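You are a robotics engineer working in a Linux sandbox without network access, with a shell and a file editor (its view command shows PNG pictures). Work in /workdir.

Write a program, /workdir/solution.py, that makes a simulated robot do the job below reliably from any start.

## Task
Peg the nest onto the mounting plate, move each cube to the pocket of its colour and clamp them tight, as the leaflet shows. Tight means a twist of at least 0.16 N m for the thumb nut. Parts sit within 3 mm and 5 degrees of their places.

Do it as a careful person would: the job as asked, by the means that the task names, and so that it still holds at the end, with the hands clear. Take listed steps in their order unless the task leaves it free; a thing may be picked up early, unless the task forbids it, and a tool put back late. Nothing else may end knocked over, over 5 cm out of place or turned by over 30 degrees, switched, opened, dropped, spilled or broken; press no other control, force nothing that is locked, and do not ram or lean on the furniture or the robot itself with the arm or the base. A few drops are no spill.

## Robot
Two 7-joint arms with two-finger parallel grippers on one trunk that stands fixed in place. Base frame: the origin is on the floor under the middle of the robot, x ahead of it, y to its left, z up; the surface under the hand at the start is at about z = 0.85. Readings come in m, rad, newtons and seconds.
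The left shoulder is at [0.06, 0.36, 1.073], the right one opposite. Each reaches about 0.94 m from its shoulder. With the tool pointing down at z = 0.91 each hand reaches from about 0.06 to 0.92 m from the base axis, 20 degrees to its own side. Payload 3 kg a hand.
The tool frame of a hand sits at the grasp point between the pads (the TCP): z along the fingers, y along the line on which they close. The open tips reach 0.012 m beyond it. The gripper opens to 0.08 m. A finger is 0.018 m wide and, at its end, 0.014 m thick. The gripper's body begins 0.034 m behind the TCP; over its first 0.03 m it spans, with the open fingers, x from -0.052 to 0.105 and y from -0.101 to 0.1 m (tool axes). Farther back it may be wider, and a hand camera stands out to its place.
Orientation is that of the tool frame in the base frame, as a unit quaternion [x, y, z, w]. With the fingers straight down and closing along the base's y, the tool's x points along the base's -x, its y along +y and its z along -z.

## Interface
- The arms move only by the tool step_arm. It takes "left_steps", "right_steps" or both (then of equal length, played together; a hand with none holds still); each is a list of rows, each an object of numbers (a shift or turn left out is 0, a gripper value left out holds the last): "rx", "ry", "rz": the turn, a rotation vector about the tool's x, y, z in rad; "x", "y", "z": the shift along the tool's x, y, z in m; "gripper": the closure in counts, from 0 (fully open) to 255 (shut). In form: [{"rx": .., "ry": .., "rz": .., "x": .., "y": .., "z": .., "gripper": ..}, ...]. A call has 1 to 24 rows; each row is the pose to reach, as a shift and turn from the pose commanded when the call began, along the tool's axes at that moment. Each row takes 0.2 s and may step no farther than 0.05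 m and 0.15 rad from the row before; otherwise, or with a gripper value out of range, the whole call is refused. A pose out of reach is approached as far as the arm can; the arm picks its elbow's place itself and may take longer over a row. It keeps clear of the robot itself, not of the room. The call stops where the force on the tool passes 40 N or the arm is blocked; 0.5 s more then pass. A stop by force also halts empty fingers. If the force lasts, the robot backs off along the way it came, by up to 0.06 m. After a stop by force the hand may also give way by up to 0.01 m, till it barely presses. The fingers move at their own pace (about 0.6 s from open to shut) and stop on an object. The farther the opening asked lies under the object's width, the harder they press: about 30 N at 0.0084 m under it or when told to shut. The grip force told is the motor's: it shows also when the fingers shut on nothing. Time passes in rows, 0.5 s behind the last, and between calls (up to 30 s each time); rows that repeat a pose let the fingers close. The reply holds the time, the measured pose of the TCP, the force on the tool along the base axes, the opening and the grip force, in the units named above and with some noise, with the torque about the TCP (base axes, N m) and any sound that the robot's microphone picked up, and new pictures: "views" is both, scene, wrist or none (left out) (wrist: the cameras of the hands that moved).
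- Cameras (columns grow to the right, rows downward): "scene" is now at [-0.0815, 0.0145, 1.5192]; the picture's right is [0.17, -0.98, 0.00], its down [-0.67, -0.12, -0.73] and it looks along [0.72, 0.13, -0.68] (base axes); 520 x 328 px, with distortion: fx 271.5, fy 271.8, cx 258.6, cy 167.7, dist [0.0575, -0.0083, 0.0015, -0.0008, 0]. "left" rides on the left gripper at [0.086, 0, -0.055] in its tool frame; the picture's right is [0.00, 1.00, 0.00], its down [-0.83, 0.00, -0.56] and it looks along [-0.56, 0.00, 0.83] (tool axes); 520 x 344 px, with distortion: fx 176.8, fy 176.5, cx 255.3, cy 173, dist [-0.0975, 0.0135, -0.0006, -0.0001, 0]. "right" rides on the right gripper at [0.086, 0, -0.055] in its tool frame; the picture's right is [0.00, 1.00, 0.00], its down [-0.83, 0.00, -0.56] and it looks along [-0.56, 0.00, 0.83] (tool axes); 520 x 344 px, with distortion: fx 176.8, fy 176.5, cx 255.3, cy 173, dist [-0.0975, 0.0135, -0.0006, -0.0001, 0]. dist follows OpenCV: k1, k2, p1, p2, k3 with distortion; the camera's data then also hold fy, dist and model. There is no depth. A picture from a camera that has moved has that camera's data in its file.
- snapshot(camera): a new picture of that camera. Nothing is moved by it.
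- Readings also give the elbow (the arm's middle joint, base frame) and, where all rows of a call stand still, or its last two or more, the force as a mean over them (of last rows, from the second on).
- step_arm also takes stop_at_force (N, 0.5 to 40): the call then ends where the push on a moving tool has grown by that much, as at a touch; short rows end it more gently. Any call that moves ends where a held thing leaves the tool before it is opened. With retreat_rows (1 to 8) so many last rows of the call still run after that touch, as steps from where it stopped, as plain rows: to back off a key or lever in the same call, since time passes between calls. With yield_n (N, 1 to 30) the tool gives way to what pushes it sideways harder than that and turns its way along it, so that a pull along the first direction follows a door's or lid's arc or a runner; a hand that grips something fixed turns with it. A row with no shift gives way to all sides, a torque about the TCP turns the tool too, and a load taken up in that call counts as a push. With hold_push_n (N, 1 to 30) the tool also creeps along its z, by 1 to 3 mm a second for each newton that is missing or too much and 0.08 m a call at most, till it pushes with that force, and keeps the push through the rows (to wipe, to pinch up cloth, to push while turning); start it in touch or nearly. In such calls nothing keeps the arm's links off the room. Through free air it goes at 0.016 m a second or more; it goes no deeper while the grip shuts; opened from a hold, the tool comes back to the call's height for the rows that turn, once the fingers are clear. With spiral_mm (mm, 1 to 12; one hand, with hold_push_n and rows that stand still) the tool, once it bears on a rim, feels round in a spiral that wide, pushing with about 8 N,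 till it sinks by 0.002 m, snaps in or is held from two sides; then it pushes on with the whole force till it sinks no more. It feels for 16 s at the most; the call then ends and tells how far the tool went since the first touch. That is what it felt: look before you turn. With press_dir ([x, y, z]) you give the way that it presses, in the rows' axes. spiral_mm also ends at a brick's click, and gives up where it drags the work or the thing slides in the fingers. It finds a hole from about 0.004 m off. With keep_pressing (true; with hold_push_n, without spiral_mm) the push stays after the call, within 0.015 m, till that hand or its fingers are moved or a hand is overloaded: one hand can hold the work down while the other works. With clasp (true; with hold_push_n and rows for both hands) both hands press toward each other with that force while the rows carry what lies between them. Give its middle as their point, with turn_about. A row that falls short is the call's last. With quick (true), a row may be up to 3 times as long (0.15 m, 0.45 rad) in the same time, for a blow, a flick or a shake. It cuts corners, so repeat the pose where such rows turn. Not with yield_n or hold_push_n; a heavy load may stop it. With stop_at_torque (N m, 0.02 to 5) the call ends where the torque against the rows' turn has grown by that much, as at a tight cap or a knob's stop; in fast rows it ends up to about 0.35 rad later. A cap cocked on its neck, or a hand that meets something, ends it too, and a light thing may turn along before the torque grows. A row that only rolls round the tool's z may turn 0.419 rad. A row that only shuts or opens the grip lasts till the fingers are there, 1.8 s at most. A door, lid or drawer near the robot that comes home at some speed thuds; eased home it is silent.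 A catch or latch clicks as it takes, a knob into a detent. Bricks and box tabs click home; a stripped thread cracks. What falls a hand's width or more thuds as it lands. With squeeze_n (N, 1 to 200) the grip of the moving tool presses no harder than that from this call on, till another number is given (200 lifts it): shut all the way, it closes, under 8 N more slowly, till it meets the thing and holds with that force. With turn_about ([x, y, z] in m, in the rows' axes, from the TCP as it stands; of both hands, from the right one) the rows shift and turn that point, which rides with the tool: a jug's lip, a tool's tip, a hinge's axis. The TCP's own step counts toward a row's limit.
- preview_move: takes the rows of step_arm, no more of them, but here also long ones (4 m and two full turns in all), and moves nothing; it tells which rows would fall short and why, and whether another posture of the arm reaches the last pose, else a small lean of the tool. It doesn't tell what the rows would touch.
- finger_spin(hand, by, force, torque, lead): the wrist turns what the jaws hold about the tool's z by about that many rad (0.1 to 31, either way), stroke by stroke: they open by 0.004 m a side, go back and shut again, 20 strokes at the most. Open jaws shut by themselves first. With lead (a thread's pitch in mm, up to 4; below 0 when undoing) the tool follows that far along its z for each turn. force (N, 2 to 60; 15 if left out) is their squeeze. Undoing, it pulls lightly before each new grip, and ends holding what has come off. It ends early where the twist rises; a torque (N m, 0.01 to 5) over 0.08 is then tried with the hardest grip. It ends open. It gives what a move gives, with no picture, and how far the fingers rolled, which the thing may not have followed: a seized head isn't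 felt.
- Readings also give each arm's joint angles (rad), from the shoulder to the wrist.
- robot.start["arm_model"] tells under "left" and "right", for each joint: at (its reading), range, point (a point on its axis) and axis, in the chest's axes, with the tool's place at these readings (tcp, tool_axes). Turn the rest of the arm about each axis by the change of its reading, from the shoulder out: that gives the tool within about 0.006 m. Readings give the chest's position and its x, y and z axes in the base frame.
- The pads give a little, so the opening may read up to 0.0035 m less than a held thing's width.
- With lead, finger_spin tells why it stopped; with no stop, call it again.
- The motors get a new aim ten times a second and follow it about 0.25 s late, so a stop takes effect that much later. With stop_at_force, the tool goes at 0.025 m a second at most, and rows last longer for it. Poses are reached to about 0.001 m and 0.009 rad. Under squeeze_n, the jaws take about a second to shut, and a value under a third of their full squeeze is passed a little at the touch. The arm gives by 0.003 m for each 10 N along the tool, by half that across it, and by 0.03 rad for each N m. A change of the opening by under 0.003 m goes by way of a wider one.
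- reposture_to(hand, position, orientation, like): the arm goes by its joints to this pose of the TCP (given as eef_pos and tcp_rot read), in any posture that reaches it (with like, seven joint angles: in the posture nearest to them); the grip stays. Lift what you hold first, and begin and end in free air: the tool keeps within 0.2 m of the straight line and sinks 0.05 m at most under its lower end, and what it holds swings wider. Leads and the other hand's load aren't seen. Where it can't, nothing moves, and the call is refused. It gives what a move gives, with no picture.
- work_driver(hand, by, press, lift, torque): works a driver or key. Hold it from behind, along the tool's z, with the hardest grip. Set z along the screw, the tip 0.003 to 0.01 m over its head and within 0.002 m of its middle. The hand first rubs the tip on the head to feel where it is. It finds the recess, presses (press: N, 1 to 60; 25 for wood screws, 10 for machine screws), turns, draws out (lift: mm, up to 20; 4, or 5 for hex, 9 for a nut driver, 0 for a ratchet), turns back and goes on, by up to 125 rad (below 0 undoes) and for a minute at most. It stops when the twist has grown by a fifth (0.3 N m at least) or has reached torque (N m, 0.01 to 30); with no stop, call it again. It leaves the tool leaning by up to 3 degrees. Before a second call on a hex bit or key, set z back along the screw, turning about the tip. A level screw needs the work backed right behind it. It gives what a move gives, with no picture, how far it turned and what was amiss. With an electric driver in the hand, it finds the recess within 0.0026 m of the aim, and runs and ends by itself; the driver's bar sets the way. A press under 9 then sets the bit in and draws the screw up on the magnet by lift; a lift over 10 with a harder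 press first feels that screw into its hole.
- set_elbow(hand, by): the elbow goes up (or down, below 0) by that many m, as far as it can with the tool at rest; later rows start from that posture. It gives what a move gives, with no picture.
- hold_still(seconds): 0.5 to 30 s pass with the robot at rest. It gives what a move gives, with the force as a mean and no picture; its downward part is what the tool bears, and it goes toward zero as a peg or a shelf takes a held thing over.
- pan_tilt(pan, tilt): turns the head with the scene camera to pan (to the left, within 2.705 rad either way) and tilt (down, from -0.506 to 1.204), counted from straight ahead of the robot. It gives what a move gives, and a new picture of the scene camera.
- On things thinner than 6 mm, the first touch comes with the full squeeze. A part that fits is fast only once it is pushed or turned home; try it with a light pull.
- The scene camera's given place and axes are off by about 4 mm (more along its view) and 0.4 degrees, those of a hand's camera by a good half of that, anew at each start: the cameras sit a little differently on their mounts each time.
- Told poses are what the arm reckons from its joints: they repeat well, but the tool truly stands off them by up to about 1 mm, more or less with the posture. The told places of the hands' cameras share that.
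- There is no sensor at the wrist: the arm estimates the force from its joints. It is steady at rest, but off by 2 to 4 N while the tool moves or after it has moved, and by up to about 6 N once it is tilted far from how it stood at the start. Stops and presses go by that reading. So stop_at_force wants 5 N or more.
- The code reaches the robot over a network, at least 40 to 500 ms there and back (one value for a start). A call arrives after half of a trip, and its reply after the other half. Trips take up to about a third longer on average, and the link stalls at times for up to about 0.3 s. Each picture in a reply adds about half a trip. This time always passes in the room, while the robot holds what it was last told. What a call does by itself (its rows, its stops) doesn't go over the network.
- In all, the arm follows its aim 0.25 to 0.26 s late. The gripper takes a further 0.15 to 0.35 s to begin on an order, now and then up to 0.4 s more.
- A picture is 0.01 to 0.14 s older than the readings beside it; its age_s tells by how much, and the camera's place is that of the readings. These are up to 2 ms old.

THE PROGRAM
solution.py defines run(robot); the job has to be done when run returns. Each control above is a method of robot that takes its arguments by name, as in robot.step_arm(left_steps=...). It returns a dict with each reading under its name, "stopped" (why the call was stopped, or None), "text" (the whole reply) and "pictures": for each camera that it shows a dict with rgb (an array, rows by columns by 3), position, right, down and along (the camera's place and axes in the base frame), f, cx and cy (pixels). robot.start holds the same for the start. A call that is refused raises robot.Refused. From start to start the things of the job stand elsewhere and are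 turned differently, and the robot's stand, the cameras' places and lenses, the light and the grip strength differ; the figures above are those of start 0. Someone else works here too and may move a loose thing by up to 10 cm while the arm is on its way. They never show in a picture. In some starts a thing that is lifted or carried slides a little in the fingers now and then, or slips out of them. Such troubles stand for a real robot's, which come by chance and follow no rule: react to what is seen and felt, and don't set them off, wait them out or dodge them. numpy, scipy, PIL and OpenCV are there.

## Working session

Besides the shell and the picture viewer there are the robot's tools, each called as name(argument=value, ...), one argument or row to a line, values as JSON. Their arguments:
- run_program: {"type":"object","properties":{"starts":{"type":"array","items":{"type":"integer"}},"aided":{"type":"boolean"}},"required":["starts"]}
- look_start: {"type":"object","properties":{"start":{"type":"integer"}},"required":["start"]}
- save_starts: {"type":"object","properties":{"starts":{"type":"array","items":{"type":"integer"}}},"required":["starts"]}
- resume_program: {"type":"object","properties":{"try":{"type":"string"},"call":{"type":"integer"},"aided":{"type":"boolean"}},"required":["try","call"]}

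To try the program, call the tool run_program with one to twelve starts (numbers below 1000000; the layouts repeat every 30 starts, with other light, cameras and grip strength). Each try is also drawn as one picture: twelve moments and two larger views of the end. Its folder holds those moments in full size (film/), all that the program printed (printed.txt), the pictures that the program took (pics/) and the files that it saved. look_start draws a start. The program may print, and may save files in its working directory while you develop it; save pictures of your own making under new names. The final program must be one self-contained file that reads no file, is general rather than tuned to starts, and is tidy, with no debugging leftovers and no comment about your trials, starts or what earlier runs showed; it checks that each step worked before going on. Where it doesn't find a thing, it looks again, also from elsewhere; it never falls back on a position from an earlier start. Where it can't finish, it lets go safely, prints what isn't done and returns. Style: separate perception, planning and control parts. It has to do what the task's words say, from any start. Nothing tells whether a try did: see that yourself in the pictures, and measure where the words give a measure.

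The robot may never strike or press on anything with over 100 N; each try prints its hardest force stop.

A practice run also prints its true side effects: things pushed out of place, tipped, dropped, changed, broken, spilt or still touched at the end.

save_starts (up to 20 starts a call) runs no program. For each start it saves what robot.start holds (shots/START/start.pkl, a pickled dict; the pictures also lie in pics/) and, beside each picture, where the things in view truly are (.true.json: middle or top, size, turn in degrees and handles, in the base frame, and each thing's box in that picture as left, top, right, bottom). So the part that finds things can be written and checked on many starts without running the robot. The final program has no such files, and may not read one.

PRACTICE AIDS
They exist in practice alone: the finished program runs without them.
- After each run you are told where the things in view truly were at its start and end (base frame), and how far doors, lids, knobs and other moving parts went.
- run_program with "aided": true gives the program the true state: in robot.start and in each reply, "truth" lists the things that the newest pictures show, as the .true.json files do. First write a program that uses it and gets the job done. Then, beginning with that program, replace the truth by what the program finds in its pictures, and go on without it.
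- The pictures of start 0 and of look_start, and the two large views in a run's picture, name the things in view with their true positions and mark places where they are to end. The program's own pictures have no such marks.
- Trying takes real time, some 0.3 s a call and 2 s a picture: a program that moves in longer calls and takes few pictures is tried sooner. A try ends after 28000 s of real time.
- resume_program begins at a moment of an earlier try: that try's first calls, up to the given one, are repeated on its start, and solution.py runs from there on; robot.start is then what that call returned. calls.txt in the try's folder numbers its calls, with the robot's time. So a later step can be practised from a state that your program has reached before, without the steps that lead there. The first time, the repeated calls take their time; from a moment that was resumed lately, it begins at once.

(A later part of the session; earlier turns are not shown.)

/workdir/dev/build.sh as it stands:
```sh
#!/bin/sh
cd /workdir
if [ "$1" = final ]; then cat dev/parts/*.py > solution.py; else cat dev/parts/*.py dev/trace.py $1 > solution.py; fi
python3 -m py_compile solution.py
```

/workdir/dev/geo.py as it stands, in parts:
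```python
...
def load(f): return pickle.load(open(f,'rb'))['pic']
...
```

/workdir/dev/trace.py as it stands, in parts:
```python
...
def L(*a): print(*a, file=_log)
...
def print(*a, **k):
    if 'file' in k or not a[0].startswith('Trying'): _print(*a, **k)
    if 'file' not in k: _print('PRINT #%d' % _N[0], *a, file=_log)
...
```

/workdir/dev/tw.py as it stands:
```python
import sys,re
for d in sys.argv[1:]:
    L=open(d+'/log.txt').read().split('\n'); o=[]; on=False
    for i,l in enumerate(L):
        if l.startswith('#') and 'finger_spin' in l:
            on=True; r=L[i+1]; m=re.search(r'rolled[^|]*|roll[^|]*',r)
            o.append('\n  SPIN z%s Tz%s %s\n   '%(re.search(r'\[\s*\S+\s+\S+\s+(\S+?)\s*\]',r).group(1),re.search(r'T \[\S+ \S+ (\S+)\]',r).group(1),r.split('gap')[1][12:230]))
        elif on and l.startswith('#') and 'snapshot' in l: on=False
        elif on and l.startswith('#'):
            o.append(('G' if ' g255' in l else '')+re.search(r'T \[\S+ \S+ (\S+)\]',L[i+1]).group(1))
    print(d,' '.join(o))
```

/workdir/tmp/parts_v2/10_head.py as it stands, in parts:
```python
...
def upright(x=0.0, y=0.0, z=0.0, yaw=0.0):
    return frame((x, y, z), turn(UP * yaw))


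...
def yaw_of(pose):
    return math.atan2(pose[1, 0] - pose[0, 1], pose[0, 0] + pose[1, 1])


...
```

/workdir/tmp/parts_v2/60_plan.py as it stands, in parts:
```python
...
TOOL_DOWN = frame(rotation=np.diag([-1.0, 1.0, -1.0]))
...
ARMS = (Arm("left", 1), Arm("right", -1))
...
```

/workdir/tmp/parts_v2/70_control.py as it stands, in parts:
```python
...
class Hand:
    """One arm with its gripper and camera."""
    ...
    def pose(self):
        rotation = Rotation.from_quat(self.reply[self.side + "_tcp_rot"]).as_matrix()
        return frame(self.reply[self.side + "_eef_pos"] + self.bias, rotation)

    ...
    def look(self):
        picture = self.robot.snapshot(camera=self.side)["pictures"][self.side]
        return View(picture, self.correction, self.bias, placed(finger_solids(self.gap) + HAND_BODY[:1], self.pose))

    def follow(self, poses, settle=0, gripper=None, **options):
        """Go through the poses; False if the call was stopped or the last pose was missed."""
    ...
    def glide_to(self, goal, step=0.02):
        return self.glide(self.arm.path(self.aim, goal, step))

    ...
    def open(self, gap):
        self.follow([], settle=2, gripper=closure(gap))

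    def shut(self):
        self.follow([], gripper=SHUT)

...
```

```bash
cd /workdir && grep -n "finger_spin" runs/020_start83/calls.txt; cat > dev/x2.py <<'EOF'

def _x(robot):
    h = Hand(robot, ARMS[0])
    def nut():
        h.look(); return [(t['centre'][2], t['yaw']) for t in _truth[0] if 'nut' in t['name']]
    def still(n=3, s=0.5):
        o = []
        for _ in range(n):
            h.reply = robot.hold_still(seconds=s); o.append(h.twist)
        return o
    L('Q', h.reply['text'])
    L('Q start', nut(), still(4), still(3, 3.0), h.gap, h.reply['left_joint angles'][6])
    L('Q', h.reply['text'])
    for i in range(8):
        h.follow([h.aim @ upright(yaw=0.04)], 2); L('Q free', round(math.degrees(yaw_of(h.pose @ TOOL_DOWN)), 2), h.twist, still(2, 1.0))
    h.glide_to(h.aim @ upright(yaw=-0.5)); h.follow([h.aim @ upright(yaw=0.18)], 3)
    L('Q idle', still(2, 1.0))
    h.shut(); L('Q shut', still(2, 1.0), h.gap, h.reply['left_grasp_force'], nut())
    for i in range(16):
        h.follow([h.aim @ upright(yaw=0.02)], 2)
        L('Q turn', round(math.degrees(yaw_of(h.aim @ TOOL_DOWN)), 2), round(math.degrees(yaw_of(h.pose @ TOOL_DOWN)), 2), h.twist, still(2, 1.0), nut() if i % 2 else '', h.reply['stopped'])
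_run = _x
EOF
sh dev/build.sh dev/x2.py
```

```text
178:178 490.5 s finger_spin
179:179 553.6 s finger_spin
180:180 603.5 s finger_spin
237:237 756.5 s finger_spin
```

resume_program(
  try="020_start83",
  call=180,
  aided=true,
)

```text
start 83: the program ran to its end; ended at 759 s after 96 calls; force stops 0; side effects: none; picture: runs/021_start83/film.png
truly, at the start (base frame, m): cube nest middle [0.734, 0.121, 0.906], turned -88.0 degrees; blue cube middle [0.922, -0.374, 0.875], turned 107.0 degrees; white cube middle [0.803, -0.154, 0.875], turned 136.0 degrees; red cube middle [0.812, -0.313, 0.875], turned -73.0 degrees; blue cube middle [0.922, -0.236, 0.875], turned -6.0 degrees; cross clamp middle [0.691, 0.331, 0.864], turned 28.0 degrees; thumb nut middle [0.605, 0.147, 0.858], turned -77.0 degrees; nest kit tray middle [0.71, 0.26, 0.857], turned -90.0 degrees; feeder power switch middle [1.021, 0.308, 0.964], turned to -12.0 degrees (shut -12.0, open 12.0); cube fixture leaflet middle [0.97, 0.04, 0.983], turned -90.0 degrees
truly, at the end (base frame, m): cube nest middle [0.665, -0.052, 0.907], turned -90.0 degrees; blue cube middle [0.7, -0.016, 0.896], turned -180.0 degrees; white cube middle [0.63, -0.086, 0.896], turned 90.0 degrees; red cube middle [0.701, -0.086, 0.896], turned 0.0 degrees; blue cube middle [0.63, -0.017, 0.896], turned 0.0 degrees; cross clamp middle [0.665, -0.052, 0.931], turned 45.0 degrees; thumb nut middle [0.665, -0.052, 0.949], turned 49.0 degrees; cube fixture leaflet middle [0.97, 0.04, 0.983], turned -90.0 degrees; nest kit tray middle [0.71, 0.26, 0.857], turned -90.0 degrees
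truly, parts that move: feeder power switch turns from -12 (shut) to 12 (open) degrees: -12 at the start, -12 to -12 on the way, -12 at the end; hopper lid turns from 0 (shut) to 110 (open) degrees: -0 at the start, -0 to -0 on the way, -0 at the end
```

```bash
cd /workdir && grep -E "^Q" -A0 runs/021_start83/log.txt | cut -c1-200; grep -A16 -m2 "^Q time" runs/021_start83/log.txt | tail -17 | grep -v "^right\|truth\|chest" | cut -c1-200
```

```text
Q time_s: 603.5
--
Q start [(0.949, 49.0)] [-0.11, -0.11, -0.1, -0.09] [-0.05, -0.07, -0.03] 0.0333 -0.33
Q time_s: 620.8
--
Q free -2.18 -0.03 [-0.03, -0.02]
--
Q free -4.47 -0.07 [-0.05, -0.1]
--
Q free -6.77 -0.1 [-0.08, -0.1]
--
Q free -9.06 -0.07 [-0.1, -0.05]
--
Q free -11.25 -0.03 [-0.02, -0.01]
--
Q free -13.55 0.02 [0.02, 0.01]
--
Q free -15.87 -0.09 [-0.12, -0.06]
--
Q free -18.19 -0.08 [-0.06, -0.06]
--
Q idle [-0.04, 0.0]
--
Q shut [0.01, -0.06] 0.0 26.0 [(0.949, 49.0)]
--
Q turn -1.25 -1.03 -0.11 [-0.05, -0.09]  None
--
Q turn -2.39 -1.95 0.09 [0.06, 0.04] [(0.949, 49.0)] None
--
Q turn -3.54 -3.44 -0.02 [0.02, 0.01]  None
--
Q turn -4.68 -4.36 -0.1 [-0.09, -0.08] [(0.949, 49.0)] None
--
Q turn -5.83 -5.73 -0.02 [-0.03, -0.12]  None
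--
Q turn -6.98 -6.65 -0.02 [-0.01, -0.1] [(0.949, 49.0)] None
--
Q turn -8.12 -7.68 -0.02 [0.01, 0.07]  None
--
Q turn -9.27 -9.06 -0.07 [-0.1, -0.09] [(0.949, 49.0)] None
--
Q turn -10.41 -9.98 -0.05 [-0.04, -0.01]  None
--
Q turn -11.56 -11.36 -0.08 [-0.14, -0.1] [(0.949, 49.0)] None
--
Q turn -12.71 -12.29 -0.09 [-0.09, -0.06]  None
--
Q turn -13.85 -13.67 0.0 [-0.03, -0.03] [(0.949, 49.0)] None
--
Q turn -15.0 -14.7 -0.01 [0.02, -0.02]  None
--
Q turn -16.14 -16.1 0.05 [0.01, 0.02] [(0.949, 49.0)] None
--
Q turn -17.29 -17.14 -0.02 [-0.05, -0.04]  None
--
Q turn -18.44 -18.06 -0.12 [-0.09, -0.11] [(0.949, 49.0)] None
Q time_s: 620.8
left_eef_pos: [0.4485, 0.4797, 1.1498]
left_tcp_rot: [-0.001, 1.0, 0.002, 0.001]
left_force: [1.3, 0.6, 0.2]
left_mean force: [1.39, 0.38, 0.32]
left_torque: [-0.09, 0.0, -0.03]
left_finger_gap: 0.0333
left_grasp_force: 0.0
left_joint angles: [-0.391, -0.483, 0.079, 2.353, 0.035, 1.269, -0.33]
left_elbow: [-0.0061, 0.3259, 1.3911]
```

```bash
cd /workdir && cat > dev/x2.py <<'EOF'

def _x(robot):
    h = min((Hand(robot, a) for a in ARMS), key=lambda h: h.pose[2, 3])
    def nut():
        h.look(); return [(t['centre'][2], t['yaw']) for t in _truth[0] if 'nut' in t['name']]
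    def still(n=3, s=0.5):
        o = []
        for _ in range(n):
            h.reply = robot.hold_still(seconds=s); o.append(h.twist)
        return o
    L('Q start', nut(), still(3), h.gap, h.reply[h.side + '_joint angles'][6], h.pose[:3, 3])
    h.glide_to(h.aim @ upright(yaw=-0.5)); h.follow([h.aim @ upright(yaw=0.1)], 3)
    L('Q idle', still(2, 1.0))
    h.shut(); L('Q shut', still(2, 1.0), h.gap, h.reply[h.side + '_grasp_force'], nut())
    for i in range(24):
        h.follow([h.aim @ upright(yaw=0.02 if i < 12 else 0.05)], 2)
        L('Q turn', round(math.degrees(yaw_of(h.aim @ TOOL_DOWN)), 2), round(math.degrees(yaw_of(h.pose @ TOOL_DOWN)), 2), h.twist, still(1, 1.0), h.gap, nut() if i % 2 else '', h.reply['stopped'], [l for l in h.reply['text'].split('\n') if 'sound' in l or 'heard' in l])
_run = _x
EOF
sh dev/build.sh dev/x2.py
```

```text
(no output)
```

resume_program(
  try="020_start83",
  call=180,
  aided=true,
)

```text
start 83: the program ran to its end; ended at 705 s after 72 calls; force stops 0; side effects: nest nut is still touched; picture: runs/022_start83/film.png
truly, at the start (base frame, m): cube nest middle [0.734, 0.121, 0.906], turned -88.0 degrees; blue cube middle [0.922, -0.374, 0.875], turned 107.0 degrees; white cube middle [0.803, -0.154, 0.875], turned 136.0 degrees; red cube middle [0.812, -0.313, 0.875], turned -73.0 degrees; blue cube middle [0.922, -0.236, 0.875], turned -6.0 degrees; cross clamp middle [0.691, 0.331, 0.864], turned 28.0 degrees; thumb nut middle [0.605, 0.147, 0.858], turned -77.0 degrees; nest kit tray middle [0.71, 0.26, 0.857], turned -90.0 degrees; feeder power switch middle [1.021, 0.308, 0.964], turned to -12.0 degrees (shut -12.0, open 12.0); cube fixture leaflet middle [0.97, 0.04, 0.983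], turned -90.0 degrees
truly, at the end (base frame, m): cube nest middle [0.665, -0.052, 0.907], turned -90.0 degrees; blue cube middle [0.701, -0.017, 0.896], turned 179.0 degrees; white cube middle [0.63, -0.086, 0.896], turned 89.0 degrees; red cube middle [0.7, -0.087, 0.896], turned -1.0 degrees; blue cube middle [0.63, -0.016, 0.896], turned -1.0 degrees; cross clamp middle [0.665, -0.051, 0.931], turned 45.0 degrees; thumb nut middle [0.665, -0.052, 0.949], turned 33.0 degrees; cube fixture leaflet middle [0.97, 0.04, 0.983], turned -90.0 degrees; nest kit tray middle [0.71, 0.26, 0.857], turned -90.0 degrees
truly, parts that move: feeder power switch turns from -12 (shut) to 12 (open) degrees: -12 at the start, -12 to -12 on the way, -12 at the end
```

```bash
cd /workdir && grep -hE "^Q" runs/022_start83/log.txt | cut -c1-200
```

```text
Q start [(0.949, 49.0)] [-0.05, -0.03, -0.02] 0.0413 0.304 [ 0.6651 -0.0506  0.9565]
Q idle [-0.01, 0.0]
Q shut [-0.01, -0.01] 0.0272 36.1 [(0.949, 49.0)]
Q turn 34.6 34.91 0.14 [0.11] 0.0272  None []
Q turn 33.45 33.83 0.24 [0.12] 0.0272 [(0.949, 46.0)] None []
Q turn 32.31 32.63 0.31 [0.13] 0.0272  None []
Q turn 31.16 31.47 0.28 [0.21] 0.0272 [(0.949, 45.0)] None []
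Q turn 30.02 30.27 0.27 [0.17] 0.0273  None []
Q turn 28.87 29.07 0.39 [0.24] 0.0273 [(0.949, 44.0)] None []
Q turn 27.72 27.88 0.39 [0.24] 0.0273  None []
Q turn 26.58 26.93 0.3 [0.2] 0.0273 [(0.949, 43.0)] None []
Q turn 25.43 25.65 0.26 [0.18] 0.0273  None []
Q turn 24.29 24.35 0.24 [0.14] 0.0273 [(0.949, 43.0)] None []
Q turn 23.14 23.43 0.16 [0.13] 0.0273  None []
Q turn 21.99 22.01 0.18 [0.14] 0.0273 [(0.949, 42.0)] None []
Q turn 19.13 19.23 0.11 [0.08] 0.0272  None []
Q turn 16.26 16.44 0.13 [0.04] 0.0269 [(0.949, 42.0)] None []
Q turn 13.4 13.21 -0.03 [0.06] 0.0268  None []
Q turn 10.53 10.33 0.02 [0.02] 0.0265 [(0.949, 43.0)] None []
Q turn 7.67 7.8 0.15 [0.15] 0.0263  None []
Q turn 4.8 5.16 0.38 [0.26] 0.0263 [(0.949, 41.0)] None []
Q turn 1.94 2.52 0.47 [0.21] 0.0263  None []
Q turn -0.92 -0.46 0.3 [0.23] 0.0263 [(0.949, 37.0)] None []
Q turn -3.79 -3.21 0.35 [0.16] 0.0263  None []
Q turn -6.65 -5.84 0.38 [0.27] 0.0265 [(0.949, 34.0)] None []
Q turn -9.52 -8.95 0.41 [0.23] 0.0267  None []
Q turn -12.38 -11.82 0.29 [0.13] 0.0269 [(0.949, 33.0)] None []
```

```bash
cd /workdir && grep -n "finger_spin" runs/020_start61/calls.txt; cat > dev/x2.py <<'EOF'

def _x(robot):
    h = min((Hand(robot, a) for a in ARMS), key=lambda h: h.pose[2, 3])
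    def nut():
        h.look(); return [(t['centre'][2], t['yaw']) for t in _truth[0] if 'nut' in t['name'] or 'nest' in t['name'] and 'tray' not in t['name']]
    def snd(): return [l for l in h.reply['text'].split('\n') if not l.startswith(('left', 'right', 'chest', 'head', 'time_s', 'truth')) and l.strip()]
    L('Q start', nut(), h.gap, h.reply[h.side + '_joint angles'][6], h.pose[:3, 3])
    h.shut(); L('Q shut', h.twist, h.gap, h.reply[h.side + '_grasp_force'], nut())
    def go(d, n, every=2):
        for i in range(n):
            h.follow([h.aim @ upright(yaw=d)], 0)
            L('Q turn', round(math.degrees(yaw_of(h.pose @ TOOL_DOWN)), 1), h.twist, h.gap, nut() if i % every == every - 1 else '', snd())
    go(-0.06, 22)
    go(0.06, 44)
_run = _x
EOF
sh dev/build.sh dev/x2.py
```

```text
178:178 459.0 s finger_spin
179:179 523.8 s finger_spin
180:180 563.1 s finger_spin
```

resume_program(
  try="020_start61",
  call=180,
  aided=true,
)

```text
start 61: the program ran to its end; ended at 637 s after 102 calls; force stops 0; side effects: nest nut is still touched; picture: runs/023_start61/film.png
truly, at the start (base frame, m): cube nest middle [0.65, 0.217, 0.906], turned -162.0 degrees; blue cube middle [0.725, -0.27, 0.875], turned -178.0 degrees; white cube middle [0.84, -0.264, 0.875], turned -107.0 degrees; red cube middle [0.681, -0.135, 0.875], turned -66.0 degrees; blue cube middle [0.885, -0.375, 0.875], turned -41.0 degrees; cross clamp middle [0.675, 0.415, 0.864], turned -48.0 degrees; thumb nut middle [0.534, 0.542, 0.858], turned 146.0 degrees; nest kit tray middle [0.66, 0.361, 0.857], turned -90.0 degrees
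truly, at the end (base frame, m): cube nest middle [0.615, 0.048, 0.907], turned -91.0 degrees; blue cube middle [0.65, 0.084, 0.896], turned 180.0 degrees; white cube middle [0.58, 0.014, 0.896], turned -90.0 degrees; red cube middle [0.649, 0.014, 0.896], turned 0.0 degrees; blue cube middle [0.58, 0.084, 0.896], turned 0.0 degrees; cross clamp middle [0.615, 0.049, 0.931], turned -46.0 degrees; thumb nut middle [0.615, 0.048, 0.949], turned 101.0 degrees; cube fixture leaflet middle [0.92, 0.14, 0.983], turned -90.0 degrees; nest kit tray middle [0.66, 0.361, 0.857], turned -90.0 degrees
truly, parts that move: feeder power switch turns from -12 (shut) to 12 (open) degrees: -12 at the start, -12 to -12 on the way, -12 at the end; hopper lid turns from 0 (shut) to 110 (open) degrees: -0 at the start, -0 to -0 on the way, -0 at the end
```

```bash
cd /workdir && grep -hE "^Q" runs/023_start61/log.txt | sed 's/Q turn//; s/\[\]//; s/(0.907, /N/; s/[][(),]//g' | awk '{printf "%s |", $0; if (NR%2==0) print ""}'
```

```text
Q start N-90.0 0.949 98.0 0.0413 -1.414 0.6149 0.0491 0.9585 |Q shut -0.1 0.026 43.3 N-90.0 0.949 98.0 |
 -115.5 -0.28 0.026   | -111.3 -0.13 0.026 N-90.0 0.949 105.0  |
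 -108.0 -0.19 0.026   | -104.5 -0.16 0.026 N-90.0 0.949 112.0  |
 -101.2 -0.06 0.026   | -98.1 -0.37 0.026 N-90.0 0.949 118.0  |
 -94.5 -0.31 0.026   | -91.1 -0.25 0.026 N-90.0 0.949 125.0  |
 -87.6 -0.17 0.026   | -84.2 -0.19 0.026 N-90.0 0.949 132.0  |
 -80.5 -0.25 0.026   | -77.2 -0.27 0.026 N-90.0 0.95 139.0  |
 -73.7 -0.14 0.026   | -70.0 -0.11 0.026 N-90.0 0.95 146.0  |
 -66.9 -0.09 0.026   | -63.3 -0.36 0.026 N-90.0 0.95 153.0  |
 -59.9 -0.15 0.026   | -56.4 -0.19 0.026 N-90.0 0.95 160.0  |
 -53.2 -0.16 0.026   | -49.5 -0.09 0.026 N-90.0 0.95 167.0  |
 -46.2 -0.07 0.026   | -42.7 -0.28 0.026 N-90.0 0.95 173.0  |
 -46.1 -0.19 0.026   | -49.3 -0.13 0.026 N-90.0 0.95 167.0  |
 -53.0 -0.09 0.026   | -56.5 -0.23 0.026 N-90.0 0.95 160.0  |
 -60.1 -0.01 0.026   | -63.1 -0.14 0.026 N-90.0 0.95 153.0  |
 -66.5 -0.19 0.026   | -70.3 -0.3 0.026 N-90.0 0.95 146.0  |
 -73.5 -0.25 0.026   | -76.9 -0.09 0.026 N-90.0 0.95 139.0  |
 -80.6 -0.2 0.026   | -84.1 -0.15 0.026 N-90.0 0.949 132.0  |
 -87.2 -0.06 0.026   | -91.0 -0.06 0.026 N-90.0 0.949 125.0  |
 -94.1 -0.12 0.026   | -97.5 -0.04 0.026 N-90.0 0.949 119.0  |
 -100.6 -0.02 0.026   | -104.4 -0.23 0.026 N-90.0 0.949 112.0  |
 -107.8 -0.16 0.026   | -111.6 -0.18 0.026 N-90.0 0.949 105.0  |
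 -114.7 -0.17 0.026   | -117.3 0.49 0.0262 N-91.0 0.949 101.0  |
 -120.7 0.36 0.0265   | -124.6 0.39 0.0269 N-91.0 0.949 101.0  |
 -127.8 0.23 0.027   | -131.7 0.13 0.0272 N-90.0 0.949 101.0  |
 -135.0 0.05 0.0272   | -138.7 0.03 0.027 N-90.0 0.949 102.0  |
 -142.4 0.18 0.0267   | -145.6 -0.07 0.0265 N-90.0 0.949 102.0  |
 -149.0 -0.09 0.026   | -151.8 0.28 0.026 N-90.0 0.949 101.0  |
 -155.3 0.5 0.0265   | -158.7 0.22 0.0267 N-91.0 0.949 101.0  |
 -162.4 0.19 0.027   | -165.7 0.23 0.0272 N-91.0 0.949 101.0  |
 -169.3 0.15 0.0272   | -172.9 -0.04 0.0272 N-90.0 0.949 102.0  |
 -176.6 0.0 0.0269   | 180.0 0.03 0.0266 N-90.0 0.949 102.0  |
 176.3 -0.16 0.0262   | 173.5 0.09 0.026 N-90.0 0.949 102.0  |
 170.7 0.36 0.0262   | 166.9 0.49 0.0266 N-91.0 0.949 101.0  |
```

```bash
cd /workdir && cat > dev/x2.py <<'EOF'

def _x(robot):
    h = min((Hand(robot, a) for a in ARMS), key=lambda h: h.pose[2, 3])
    def nut():
        h.look(); return [(t['centre'][2], t['yaw']) for t in _truth[0] if 'nut' in t['name']] + [t['yaw'] for t in _truth[0] if t['name'] in ('cube nest', 'cross clamp')]
    def snd(): return [l for l in h.reply['text'].split('\n') if not l.startswith(('left', 'right', 'chest', 'head', 'time_s', 'truth')) and l.strip()]
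    h.glide_to(h.aim @ upright(yaw=-0.27))
    L('Q start', nut(), h.gap, h.reply[h.side + '_joint angles'][6], h.pose[:3, 3])
    h.shut(); L('Q shut', h.twist, h.gap, h.reply[h.side + '_grasp_force'], nut())
    def go(d, n, every=2):
        for i in range(n):
            h.follow([h.aim @ upright(yaw=d)], 0)
            L('Q turn', round(math.degrees(yaw_of(h.pose @ TOOL_DOWN)), 1), h.twist, h.gap, nut() if i % every == every - 1 else '', snd())
    go(-0.06, 12)
    go(0.06, 48)
_run = _x
EOF
sh dev/build.sh dev/x2.py
```

```text
(no output)
```

resume_program(
  try="020_start83",
  call=180,
  aided=true,
)

```text
start 83: the program ran to its end; ended at 685 s after 94 calls; force stops 0; side effects: nest nut is still touched; picture: runs/024_start83/film.png
truly, at the start (base frame, m): cube nest middle [0.734, 0.121, 0.906], turned -88.0 degrees; blue cube middle [0.922, -0.374, 0.875], turned 107.0 degrees; white cube middle [0.803, -0.154, 0.875], turned 136.0 degrees; red cube middle [0.812, -0.313, 0.875], turned -73.0 degrees; blue cube middle [0.922, -0.236, 0.875], turned -6.0 degrees; cross clamp middle [0.691, 0.331, 0.864], turned 28.0 degrees; thumb nut middle [0.605, 0.147, 0.858], turned -77.0 degrees; nest kit tray middle [0.71, 0.26, 0.857], turned -90.0 degrees; feeder power switch middle [1.021, 0.308, 0.964], turned to -12.0 degrees (shut -12.0, open 12.0); cube fixture leaflet middle [0.97, 0.04, 0.983], turned -90.0 degrees
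truly, at the end (base frame, m): cube nest middle [0.665, -0.052, 0.907], turned -90.0 degrees; blue cube middle [0.701, -0.017, 0.896], turned 179.0 degrees; white cube middle [0.63, -0.086, 0.896], turned 89.0 degrees; red cube middle [0.7, -0.087, 0.896], turned -1.0 degrees; blue cube middle [0.63, -0.016, 0.896], turned -1.0 degrees; cross clamp middle [0.665, -0.051, 0.931], turned 45.0 degrees; thumb nut middle [0.665, -0.052, 0.949], turned 29.0 degrees; cube fixture leaflet middle [0.97, 0.04, 0.983], turned -90.0 degrees; nest kit tray middle [0.71, 0.26, 0.857], turned -90.0 degrees
truly, parts that move: feeder power switch turns from -12 (shut) to 12 (open) degrees: -12 at the start, -12 to -12 on the way, -12 at the end
```

```bash
cd /workdir && grep -hE "^Q" runs/024_start83/log.txt | sed 's/Q turn//; s/\[\]//; s/(0.907, /N/; s/[][(),]//g' | awk '{printf "%s |", $0; if (NR%2==0) print ""}'
```

```text
Q start 0.949 49.0 -90.0 45.0 0.0413 0.044  0.6652 -0.0507  0.9568 |Q shut -0.06 0.0273 35.6 0.949 49.0 -90.0 45.0 |
 31.2 -0.12 0.0273   | 34.9 -0.07 0.0273 0.949 55.0 -90.0 46.0  |
 38.3 -0.07 0.0273   | 41.8 -0.07 0.0273 0.949 62.0 -90.0 46.0  |
 45.3 -0.07 0.0273   | 48.8 -0.08 0.0273 0.949 69.0 -90.0 46.0  |
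 52.3 -0.08 0.0273   | 55.7 0.0 0.0273 0.949 76.0 -90.0 46.0  |
 58.9 -0.09 0.0273   | 62.4 -0.07 0.0273 0.949 83.0 -90.0 46.0  |
 66.1 -0.03 0.0273   | 69.5 -0.06 0.0273 0.949 90.0 -90.0 46.0  |
 66.1 -0.08 0.0273   | 62.5 0.01 0.0273 0.949 83.0 -90.0 45.0  |
 59.2 0.08 0.0273   | 55.9 0.11 0.0273 0.949 76.0 -90.0 45.0  |
 52.5 0.04 0.0273   | 49.0 0.13 0.0273 0.949 69.0 -90.0 45.0  |
 45.5 0.12 0.0273   | 42.2 0.07 0.0273 0.949 62.0 -90.0 45.0  |
 38.8 0.18 0.0273   | 35.4 0.15 0.0273 0.949 56.0 -90.0 45.0  |
 31.8 0.1 0.0272   | 28.4 0.14 0.0269 0.949 56.0 -90.0 45.0  |
 24.6 0.1 0.0267   | 21.3 0.07 0.0263 0.949 56.0 -90.0 45.0  |
 18.1 0.25 0.0263   | 14.9 0.36 0.0263 0.949 51.0 -90.0 45.0  |
 11.5 0.4 0.0263   | 8.3 0.38 0.0263 0.949 45.0 -90.0 45.0  |
 4.7 0.43 0.0263   | 1.6 0.49 0.0263 0.949 39.0 -91.0 45.0  |
 -1.9 0.44 0.0263   | -5.3 0.37 0.0265 0.949 34.0 -91.0 45.0  |
 -8.8 0.32 0.0268   | -12.2 0.38 0.0271 0.949 33.0 -90.0 45.0  |
 -15.8 0.25 0.0273   | -19.6 0.23 0.0274 0.949 33.0 -90.0 45.0  |
 -23.2 0.16 0.0274   | -26.6 0.12 0.0272 0.949 33.0 -90.0 45.0  |
 -30.3 0.06 0.0269   | -33.5 -0.03 0.0268 0.949 33.0 -90.0 45.0  |
 -37.3 -0.09 0.0263   | -39.9 0.38 0.0263 0.949 32.0 -90.0 45.0  |
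 -43.1 0.39 0.0265   | -46.7 0.39 0.0268 0.949 32.0 -91.0 45.0  |
 -50.1 0.33 0.0269   | -53.7 0.24 0.0273 0.949 31.0 -90.0 45.0  |
 -57.5 0.18 0.0274   | -61.1 0.2 0.0274 0.949 31.0 -90.0 45.0  |
 -64.5 0.15 0.0273   | -68.0 0.03 0.0269 0.949 31.0 -90.0 45.0  |
 -71.4 -0.06 0.0267   | -74.9 -0.11 0.0263 0.949 31.0 -90.0 45.0  |
 -77.8 0.33 0.0263   | -81.2 0.4 0.0265 0.949 30.0 -91.0 45.0  |
 -84.5 0.4 0.0268   | -88.2 0.34 0.0271 0.949 30.0 -91.0 45.0  |
 -91.6 0.24 0.0273   | -95.3 0.13 0.0274 0.949 29.0 -90.0 45.0  |
```

```bash
cd /workdir && for s in 64 86 66 70 67 74 79; do grep "finger_spin" runs/020_start$s/calls.txt | tail -1; done; cat > dev/x2.py <<'EOF'

def _x(robot):
    h = min((Hand(robot, a) for a in ARMS), key=lambda h: h.pose[2, 3])
    def nut():
        h.look(); return [(t['centre'][2], t['yaw']) for t in _truth[0] if 'nut' in t['name']]
    h.shut()
    for _ in range(3):
        if h.gap < 0.0267: break
        h.open(0.04); h.glide_to(h.aim @ upright(yaw=0.13)); h.shut()
    L('Q start', h.side, h.twist, h.gap, h.reply[h.side + '_grasp_force'], h.reply[h.side + '_joint angles'][6], h.pose[:3, 3], nut(), [(t['name'], t['centre'], t['tilt']) for t in _truth[0] if 'leaf' not in t['name'] and 'tilt' in t and t['tilt']])
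    def go(d, n, every=2):
        o = []
        for i in range(n):
            h.follow([h.aim @ upright(yaw=d)], 0)
            o.append('%.2f' % h.twist + (' %s' % nut() if i % every == every - 1 else ''))
        L('Q', ' '.join(o))
    go(-0.01, 5, 5)
    go(-0.14, 12, 1)
    go(0.14, 4, 4)
    go(0.06, 32, 2)
_run = _x
EOF
sh dev/build.sh dev/x2.py
```

```text
153 561.0 s finger_spin
257 721.0 s finger_spin
166 520.3 s finger_spin
177 538.0 s finger_spin
194 717.0 s finger_spin
198 740.4 s finger_spin
180 586.0 s finger_spin
```

resume_program(
  try="020_start64",
  call=153,
  aided=true,
)

```text
start 64: the program ran to its end; ended at 639 s after 85 calls; force stops 0; side effects: nest nut is still touched; picture: runs/025_start64/film.png
truly, at the start (base frame, m): cube nest middle [0.621, 0.237, 0.906], turned 7.0 degrees; blue cube middle [0.73, -0.288, 0.875], turned 16.0 degrees; white cube middle [0.817, -0.197, 0.875], turned -59.0 degrees; red cube middle [0.535, -0.277, 0.875], turned 7.0 degrees; blue cube middle [0.814, -0.38, 0.875], turned -63.0 degrees; cross clamp middle [0.675, 0.415, 0.864], turned -48.0 degrees; thumb nut middle [0.804, 0.386, 0.858], turned 73.0 degrees; nest kit tray middle [0.66, 0.359, 0.857], turned -90.0 degrees; cube fixture leaflet middle [0.92, 0.14, 0.983], turned -90.0 degrees
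truly, at the end (base frame, m): cube nest middle [0.615, 0.048, 0.907], turned -91.0 degrees; blue cube middle [0.579, 0.084, 0.896], turned 90.0 degrees; white cube middle [0.58, 0.014, 0.896], turned 0.0 degrees; red cube middle [0.65, 0.013, 0.896], turned 0.0 degrees; blue cube middle [0.649, 0.083, 0.896], turned 0.0 degrees; cross clamp middle [0.614, 0.049, 0.931], turned -46.0 degrees; thumb nut middle [0.615, 0.048, 0.949], turned 4.0 degrees; cube fixture leaflet middle [0.92, 0.14, 0.983], turned -90.0 degrees; nest kit tray middle [0.66, 0.359, 0.857], turned -90.0 degrees
truly, parts that move: feeder power switch turns from -12 (shut) to 12 (open) degrees: -12 at the start, -12 to -12 on the way, -12 at the end; hopper lid turns from 0 (shut) to 110 (open) degrees: -0 at the start, -0 to -0 on the way, -0 at the end
```

resume_program(
  try="020_start66",
  call=166,
  aided=true,
)

```text
start 66: the program ran to its end; ended at 575 s after 91 calls; force stops 0; side effects: nest nut is still touched; picture: runs/026_start66/film.png
truly, at the start (base frame, m): cube nest middle [0.609, 0.235, 0.906], turned -158.0 degrees; blue cube middle [0.793, -0.258, 0.875], turned 154.0 degrees; white cube middle [0.97, -0.251, 0.875], turned 156.0 degrees; red cube middle [0.635, -0.225, 0.875], turned -156.0 degrees; blue cube middle [0.528, -0.38, 0.875], turned 15.0 degrees; cross clamp middle [0.656, 0.476, 0.864], turned -48.0 degrees; thumb nut middle [0.81, 0.39, 0.858], turned 123.0 degrees; nest kit tray middle [0.66, 0.36, 0.857], turned -90.0 degrees; cube fixture leaflet middle [0.92, 0.14, 0.983], turned -90.0 degrees
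truly, at the end (base frame, m): cube nest middle [0.615, 0.048, 0.907], turned -91.0 degrees; blue cube middle [0.649, 0.083, 0.896], turned 179.0 degrees; white cube middle [0.58, 0.014, 0.896], turned -180.0 degrees; red cube middle [0.649, 0.013, 0.896], turned -90.0 degrees; blue cube middle [0.58, 0.083, 0.896], turned 90.0 degrees; cross clamp middle [0.615, 0.049, 0.931], turned -45.0 degrees; thumb nut middle [0.615, 0.048, 0.949], turned 123.0 degrees; cube fixture leaflet middle [0.92, 0.14, 0.983], turned -90.0 degrees; nest kit tray middle [0.66, 0.36, 0.857], turned -90.0 degrees
truly, parts that move: feeder power switch turns from -12 (shut) to 12 (open) degrees: -12 at the start, -12 to -12 on the way, -12 at the end; hopper lid turns from 0 (shut) to 110 (open) degrees: -0 at the start, -0 to -0 on the way, -0 at the end
```

resume_program(
  try="020_start83",
  call=180,
  aided=true,
)

```text
start 83: the program ran to its end; ended at 675 s after 85 calls; force stops 0; side effects: nest nut is still touched; picture: runs/027_start83/film.png
truly, at the start (base frame, m): cube nest middle [0.734, 0.121, 0.906], turned -88.0 degrees; blue cube middle [0.922, -0.374, 0.875], turned 107.0 degrees; white cube middle [0.803, -0.154, 0.875], turned 136.0 degrees; red cube middle [0.812, -0.313, 0.875], turned -73.0 degrees; blue cube middle [0.922, -0.236, 0.875], turned -6.0 degrees; cross clamp middle [0.691, 0.331, 0.864], turned 28.0 degrees; thumb nut middle [0.605, 0.147, 0.858], turned -77.0 degrees; nest kit tray middle [0.71, 0.26, 0.857], turned -90.0 degrees; feeder power switch middle [1.021, 0.308, 0.964], turned to -12.0 degrees (shut -12.0, open 12.0); cube fixture leaflet middle [0.97, 0.04, 0.983], turned -90.0 degrees
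truly, at the end (base frame, m): cube nest middle [0.665, -0.052, 0.907], turned -90.0 degrees; blue cube middle [0.701, -0.017, 0.896], turned 179.0 degrees; white cube middle [0.63, -0.086, 0.896], turned 89.0 degrees; red cube middle [0.7, -0.087, 0.896], turned -1.0 degrees; blue cube middle [0.63, -0.016, 0.896], turned -1.0 degrees; cross clamp middle [0.665, -0.051, 0.931], turned 45.0 degrees; thumb nut middle [0.665, -0.052, 0.949], turned 33.0 degrees; cube fixture leaflet middle [0.97, 0.04, 0.983], turned -90.0 degrees; nest kit tray middle [0.71, 0.26, 0.857], turned -90.0 degrees
truly, parts that move: feeder power switch turns from -12 (shut) to 12 (open) degrees: -12 at the start, -12 to -12 on the way, -12 at the end
```

```bash
cd /workdir; for d in runs/025* runs/026* runs/027*; do echo $d; grep -hE "^Q" $d/log.txt | sed 's/\[(/</g; s/)\]/>/g; s/0\.949, /L/g; s/0\.95, /H/g; s/\.0>/>/g'; done
```

```text
runs/025_start64
Q start left -0.01 0.0262 39.6 -1.134 [0.6145 0.0487 0.9609] <L6> []
Q -0.33 -0.40 -0.40 -0.32 -0.27 <L8>
Q 0.01 <L17> 0.08 <L24> -0.04 <L33> -0.06 <H41> 0.04 <H49> -0.07 <H57> 0.13 <H65> 0.18 <H73> 0.11 <H81> -0.04 <H89> 0.06 <H97> -0.05 <H105>
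Q -0.03 -0.01 -0.02 0.14 <H73>
Q -0.03 -0.06 <H66> 0.10 0.12 <H59> 0.14 0.05 <H52> -0.08 -0.01 <H45> -0.03 -0.22 <H39> 0.13 -0.14 <L32> -0.08 0.06 <L25> 0.03 -0.02 <L18> 0.06 -0.03 <L11> 0.25 0.30 <L5> 0.65 0.52 <L4> 0.36 0.19 <L4> 0.18 0.29 <L4> 0.06 -0.07 <L4> 0.06 -0.04 <L5> 0.47 0.54 <L4>
runs/026_start66
Q start left -0.05 0.0266 28.0 -0.92 [0.6148 0.0486 0.9577] <L122> []
Q -0.28 -0.23 -0.21 -0.19 -0.20 <L124>
Q -0.17 <L133> -0.24 <L141> 0.02 <L149> 0.08 <H157> 0.04 <H165> 0.19 <H174> 0.11 <H-178> 0.08 <H-170> 0.14 <H-162> 0.17 <H-154> 0.06 <H-146> 0.04 <H-138>
Q -0.02 0.06 -0.01 0.12 <H-167>
Q 0.14 0.06 <H-174> 0.07 0.02 <H179> 0.06 0.09 <H172> 0.08 0.14 <H165> -0.10 0.03 <H159> 0.17 0.14 <L152> 0.08 0.22 <L145> 0.27 0.22 <L139> 0.11 0.21 <L132> 0.30 0.22 <L126> 0.43 0.45 <L123> 0.25 0.26 <L123> 0.25 0.11 <L123> 0.10 0.23 <L123> 0.14 0.12 <L123> 0.25 0.54 <L123>
runs/027_start83
Q start right -0.06 0.0263 36.3 0.304 [ 0.665  -0.0507  0.9565] <L49> []
Q -0.11 -0.18 -0.15 -0.18 -0.13 <L51>
Q -0.10 <L60> -0.01 <L68> -0.04 <L76> 0.05 <L83> 0.00 <L91> -0.05 <L100> -0.06 <L108> -0.06 <L116> 0.03 <L123> -0.01 <L131> 0.05 <L140> 0.05 <L148>
Q -0.01 0.03 -0.02 0.00 <L116>
Q -0.02 0.04 <L109> 0.01 0.07 <L102> 0.01 0.02 <L95> 0.14 0.09 <L88> 0.07 0.10 <L81> 0.08 -0.05 <L74> 0.03 0.09 <L67> 0.07 0.05 <L61> 0.10 0.16 <L54> 0.17 0.22 <L48> 0.31 0.32 <L42> 0.37 0.38 <L36> 0.38 0.35 <L33> 0.22 0.23 <L33> 0.20 0.26 <L33> 0.18 0.10 <L33>
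```

```bash
cd /workdir && python3 - <<'EOF'
import pickle,glob
for s in (61,64,66,67,70,74,79,83,86):
    f=sorted(glob.glob(f'runs/020_start{s}/[0-9]*.pkl'))[-1]
    d=pickle.load(open(f,'rb'))
    print(s,[(t['name'][:5]+t['name'][-3:],t['foot_top_z'],t['size'][2],t['tilt']) for t in d['truth'] if any(k in t['name'] for k in('nut','clamp','cube nest','red'))])
print([t for t in d['truth'] if 'nut' in t['name']])
EOF
python3 dev/tw.py runs/020_start67 runs/020_start70 runs/020_start74 runs/020_start79 | cut -c1-200 | grep -v "^ *$"; cat runs/020_start83/printed.txt | head -30; ls runs/020_start83 | grep -v pkl
```

```text
61 [('cube est', [0.856, 0.957], 0.101, 0), ('red cube', [0.871, 0.921], 0.05, 0), ('crossamp', [0.921, 0.941], 0.02, 0), ('thumbnut', [0.941, 0.957], 0.016, 0)]
64 [('cube est', [0.856, 0.957], 0.101, 0), ('red cube', [0.871, 0.921], 0.05, 0), ('crossamp', [0.921, 0.941], 0.02, 0), ('thumbnut', [0.941, 0.957], 0.016, 0)]
66 [('cube est', [0.856, 0.957], 0.101, 0), ('red cube', [0.871, 0.921], 0.05, 0), ('crossamp', [0.921, 0.941], 0.02, 0), ('thumbnut', [0.941, 0.957], 0.016, 0)]
67 [('cube est', [0.856, 0.957], 0.101, 0), ('red cube', [0.871, 0.921], 0.05, 0), ('crossamp', [0.921, 0.941], 0.02, 0), ('thumbnut', [0.941, 0.957], 0.016, 0)]
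70 [('cube est', [0.856, 0.957], 0.101, 0), ('red cube', [0.871, 0.921], 0.05, 0), ('crossamp', [0.921, 0.941], 0.02, 0), ('thumbnut', [0.941, 0.957], 0.016, 0)]
74 [('cube est', [0.856, 0.957], 0.101, 0), ('red cube', [0.871, 0.921], 0.05, 0), ('crossamp', [0.921, 0.941], 0.02, 0), ('thumbnut', [0.941, 0.957], 0.016, 0)]
79 [('cube est', [0.856, 0.957], 0.101, 0), ('red cube', [0.871, 0.921], 0.05, 0), ('crossamp', [0.921, 0.941], 0.02, 0), ('thumbnut', [0.941, 0.957], 0.016, 0)]
83 [('cube est', [0.856, 0.957], 0.101, 0), ('red cube', [0.871, 0.921], 0.05, 0), ('crossamp', [0.921, 0.941], 0.02, 0), ('thumbnut', [0.941, 0.957], 0.016, 0)]
86 [('cube est', [0.856, 0.957], 0.101, 0), ('red cube', [0.871, 0.921], 0.05, 0), ('crossamp', [0.921, 0.941], 0.02, 0), ('thumbnut', [0.941, 0.957], 0.016, 0)]
[{'name': 'thumb nut', 'centre': [0.665, 0.098, 0.949], 'size': [0.028, 0.027, 0.016], 'yaw': -79.0, 'tilt': 0, 'foot_top_z': [0.941, 0.957]}]
runs/020_start67 
  SPIN z0.9615 Tz0.1 fingers rolled: 17.802 | strokes: 7
  SPIN z0.9608 Tz-0.05 ingers rolled: 15.708 | strokes: 6
  SPIN z0.9595 Tz0.16 fingers rolled: 15.708 | strokes: 6
  SPIN z0.9591 Tz0.14 fingers rolled: 7.889 | strokes: 5 | stopped: the twist at the wrist rose to the torque asked for
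    0.0 0.17 G0.12 0.13 0.24 0.27 0.39 0.18 -0.13 -0.01
runs/020_start70 
  SPIN z0.9627 Tz0.0 fingers rolled: 19.373 | strokes: 7
  SPIN z0.9623 Tz-0.09 fingers rolled: 15.533 | strokes: 6
  SPIN z0.9623 Tz-0.12 ingers rolled: 3.578 | strokes: 4 | stopped: the twist at the wrist rose to the torque asked for
    -0.27 -0.19 G-0.13 -0.13 -0.1 -0.12 0.02 -0.16 -0.18 -0.14
runs/020_start74 
  SPIN z0.961 Tz0.07 fingers rolled: 19.024 | strokes: 7
  SPIN z0.9584 Tz0.23 fingers rolled: 15.708 | strokes: 6
  SPIN z0.9583 Tz0.1 fingers rolled: 15.708 | strokes: 6
  SPIN z0.9589 Tz-0.01 ingers rolled: 12.566 | strokes: 5
  SPIN z0.9582 Tz0.02 ingers rolled: 15.708 | strokes: 6
    0.17 0.05 -0.07 G-0.09 -0.1 0.11 0.21 0.02 0.19 0.1
runs/020_start79 
  SPIN z0.9623 Tz-0.01 fingers rolled: 18.151 | strokes: 7
  SPIN z0.961 Tz0.05 fingers rolled: 15.708 | strokes: 6
  SPIN z0.9614 Tz-0.03 fingers rolled: 5.637 | strokes: 5 | stopped: the twist at the wrist rose to the torque asked for
    0.06 -0.1 G-0.09 0.0 0.03 0.11 0.03 -0.15 -0.1
The nut bears a twist of 0.13 N m and stands 0.3 mm over the clamp.
The nut bears a twist of 0.20 N m and stands 0.3 mm over the clamp.
The fixture is built and clamped tight.
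calls.txt
film
film.png
log.txt
pics
printed.txt
solution.py
```

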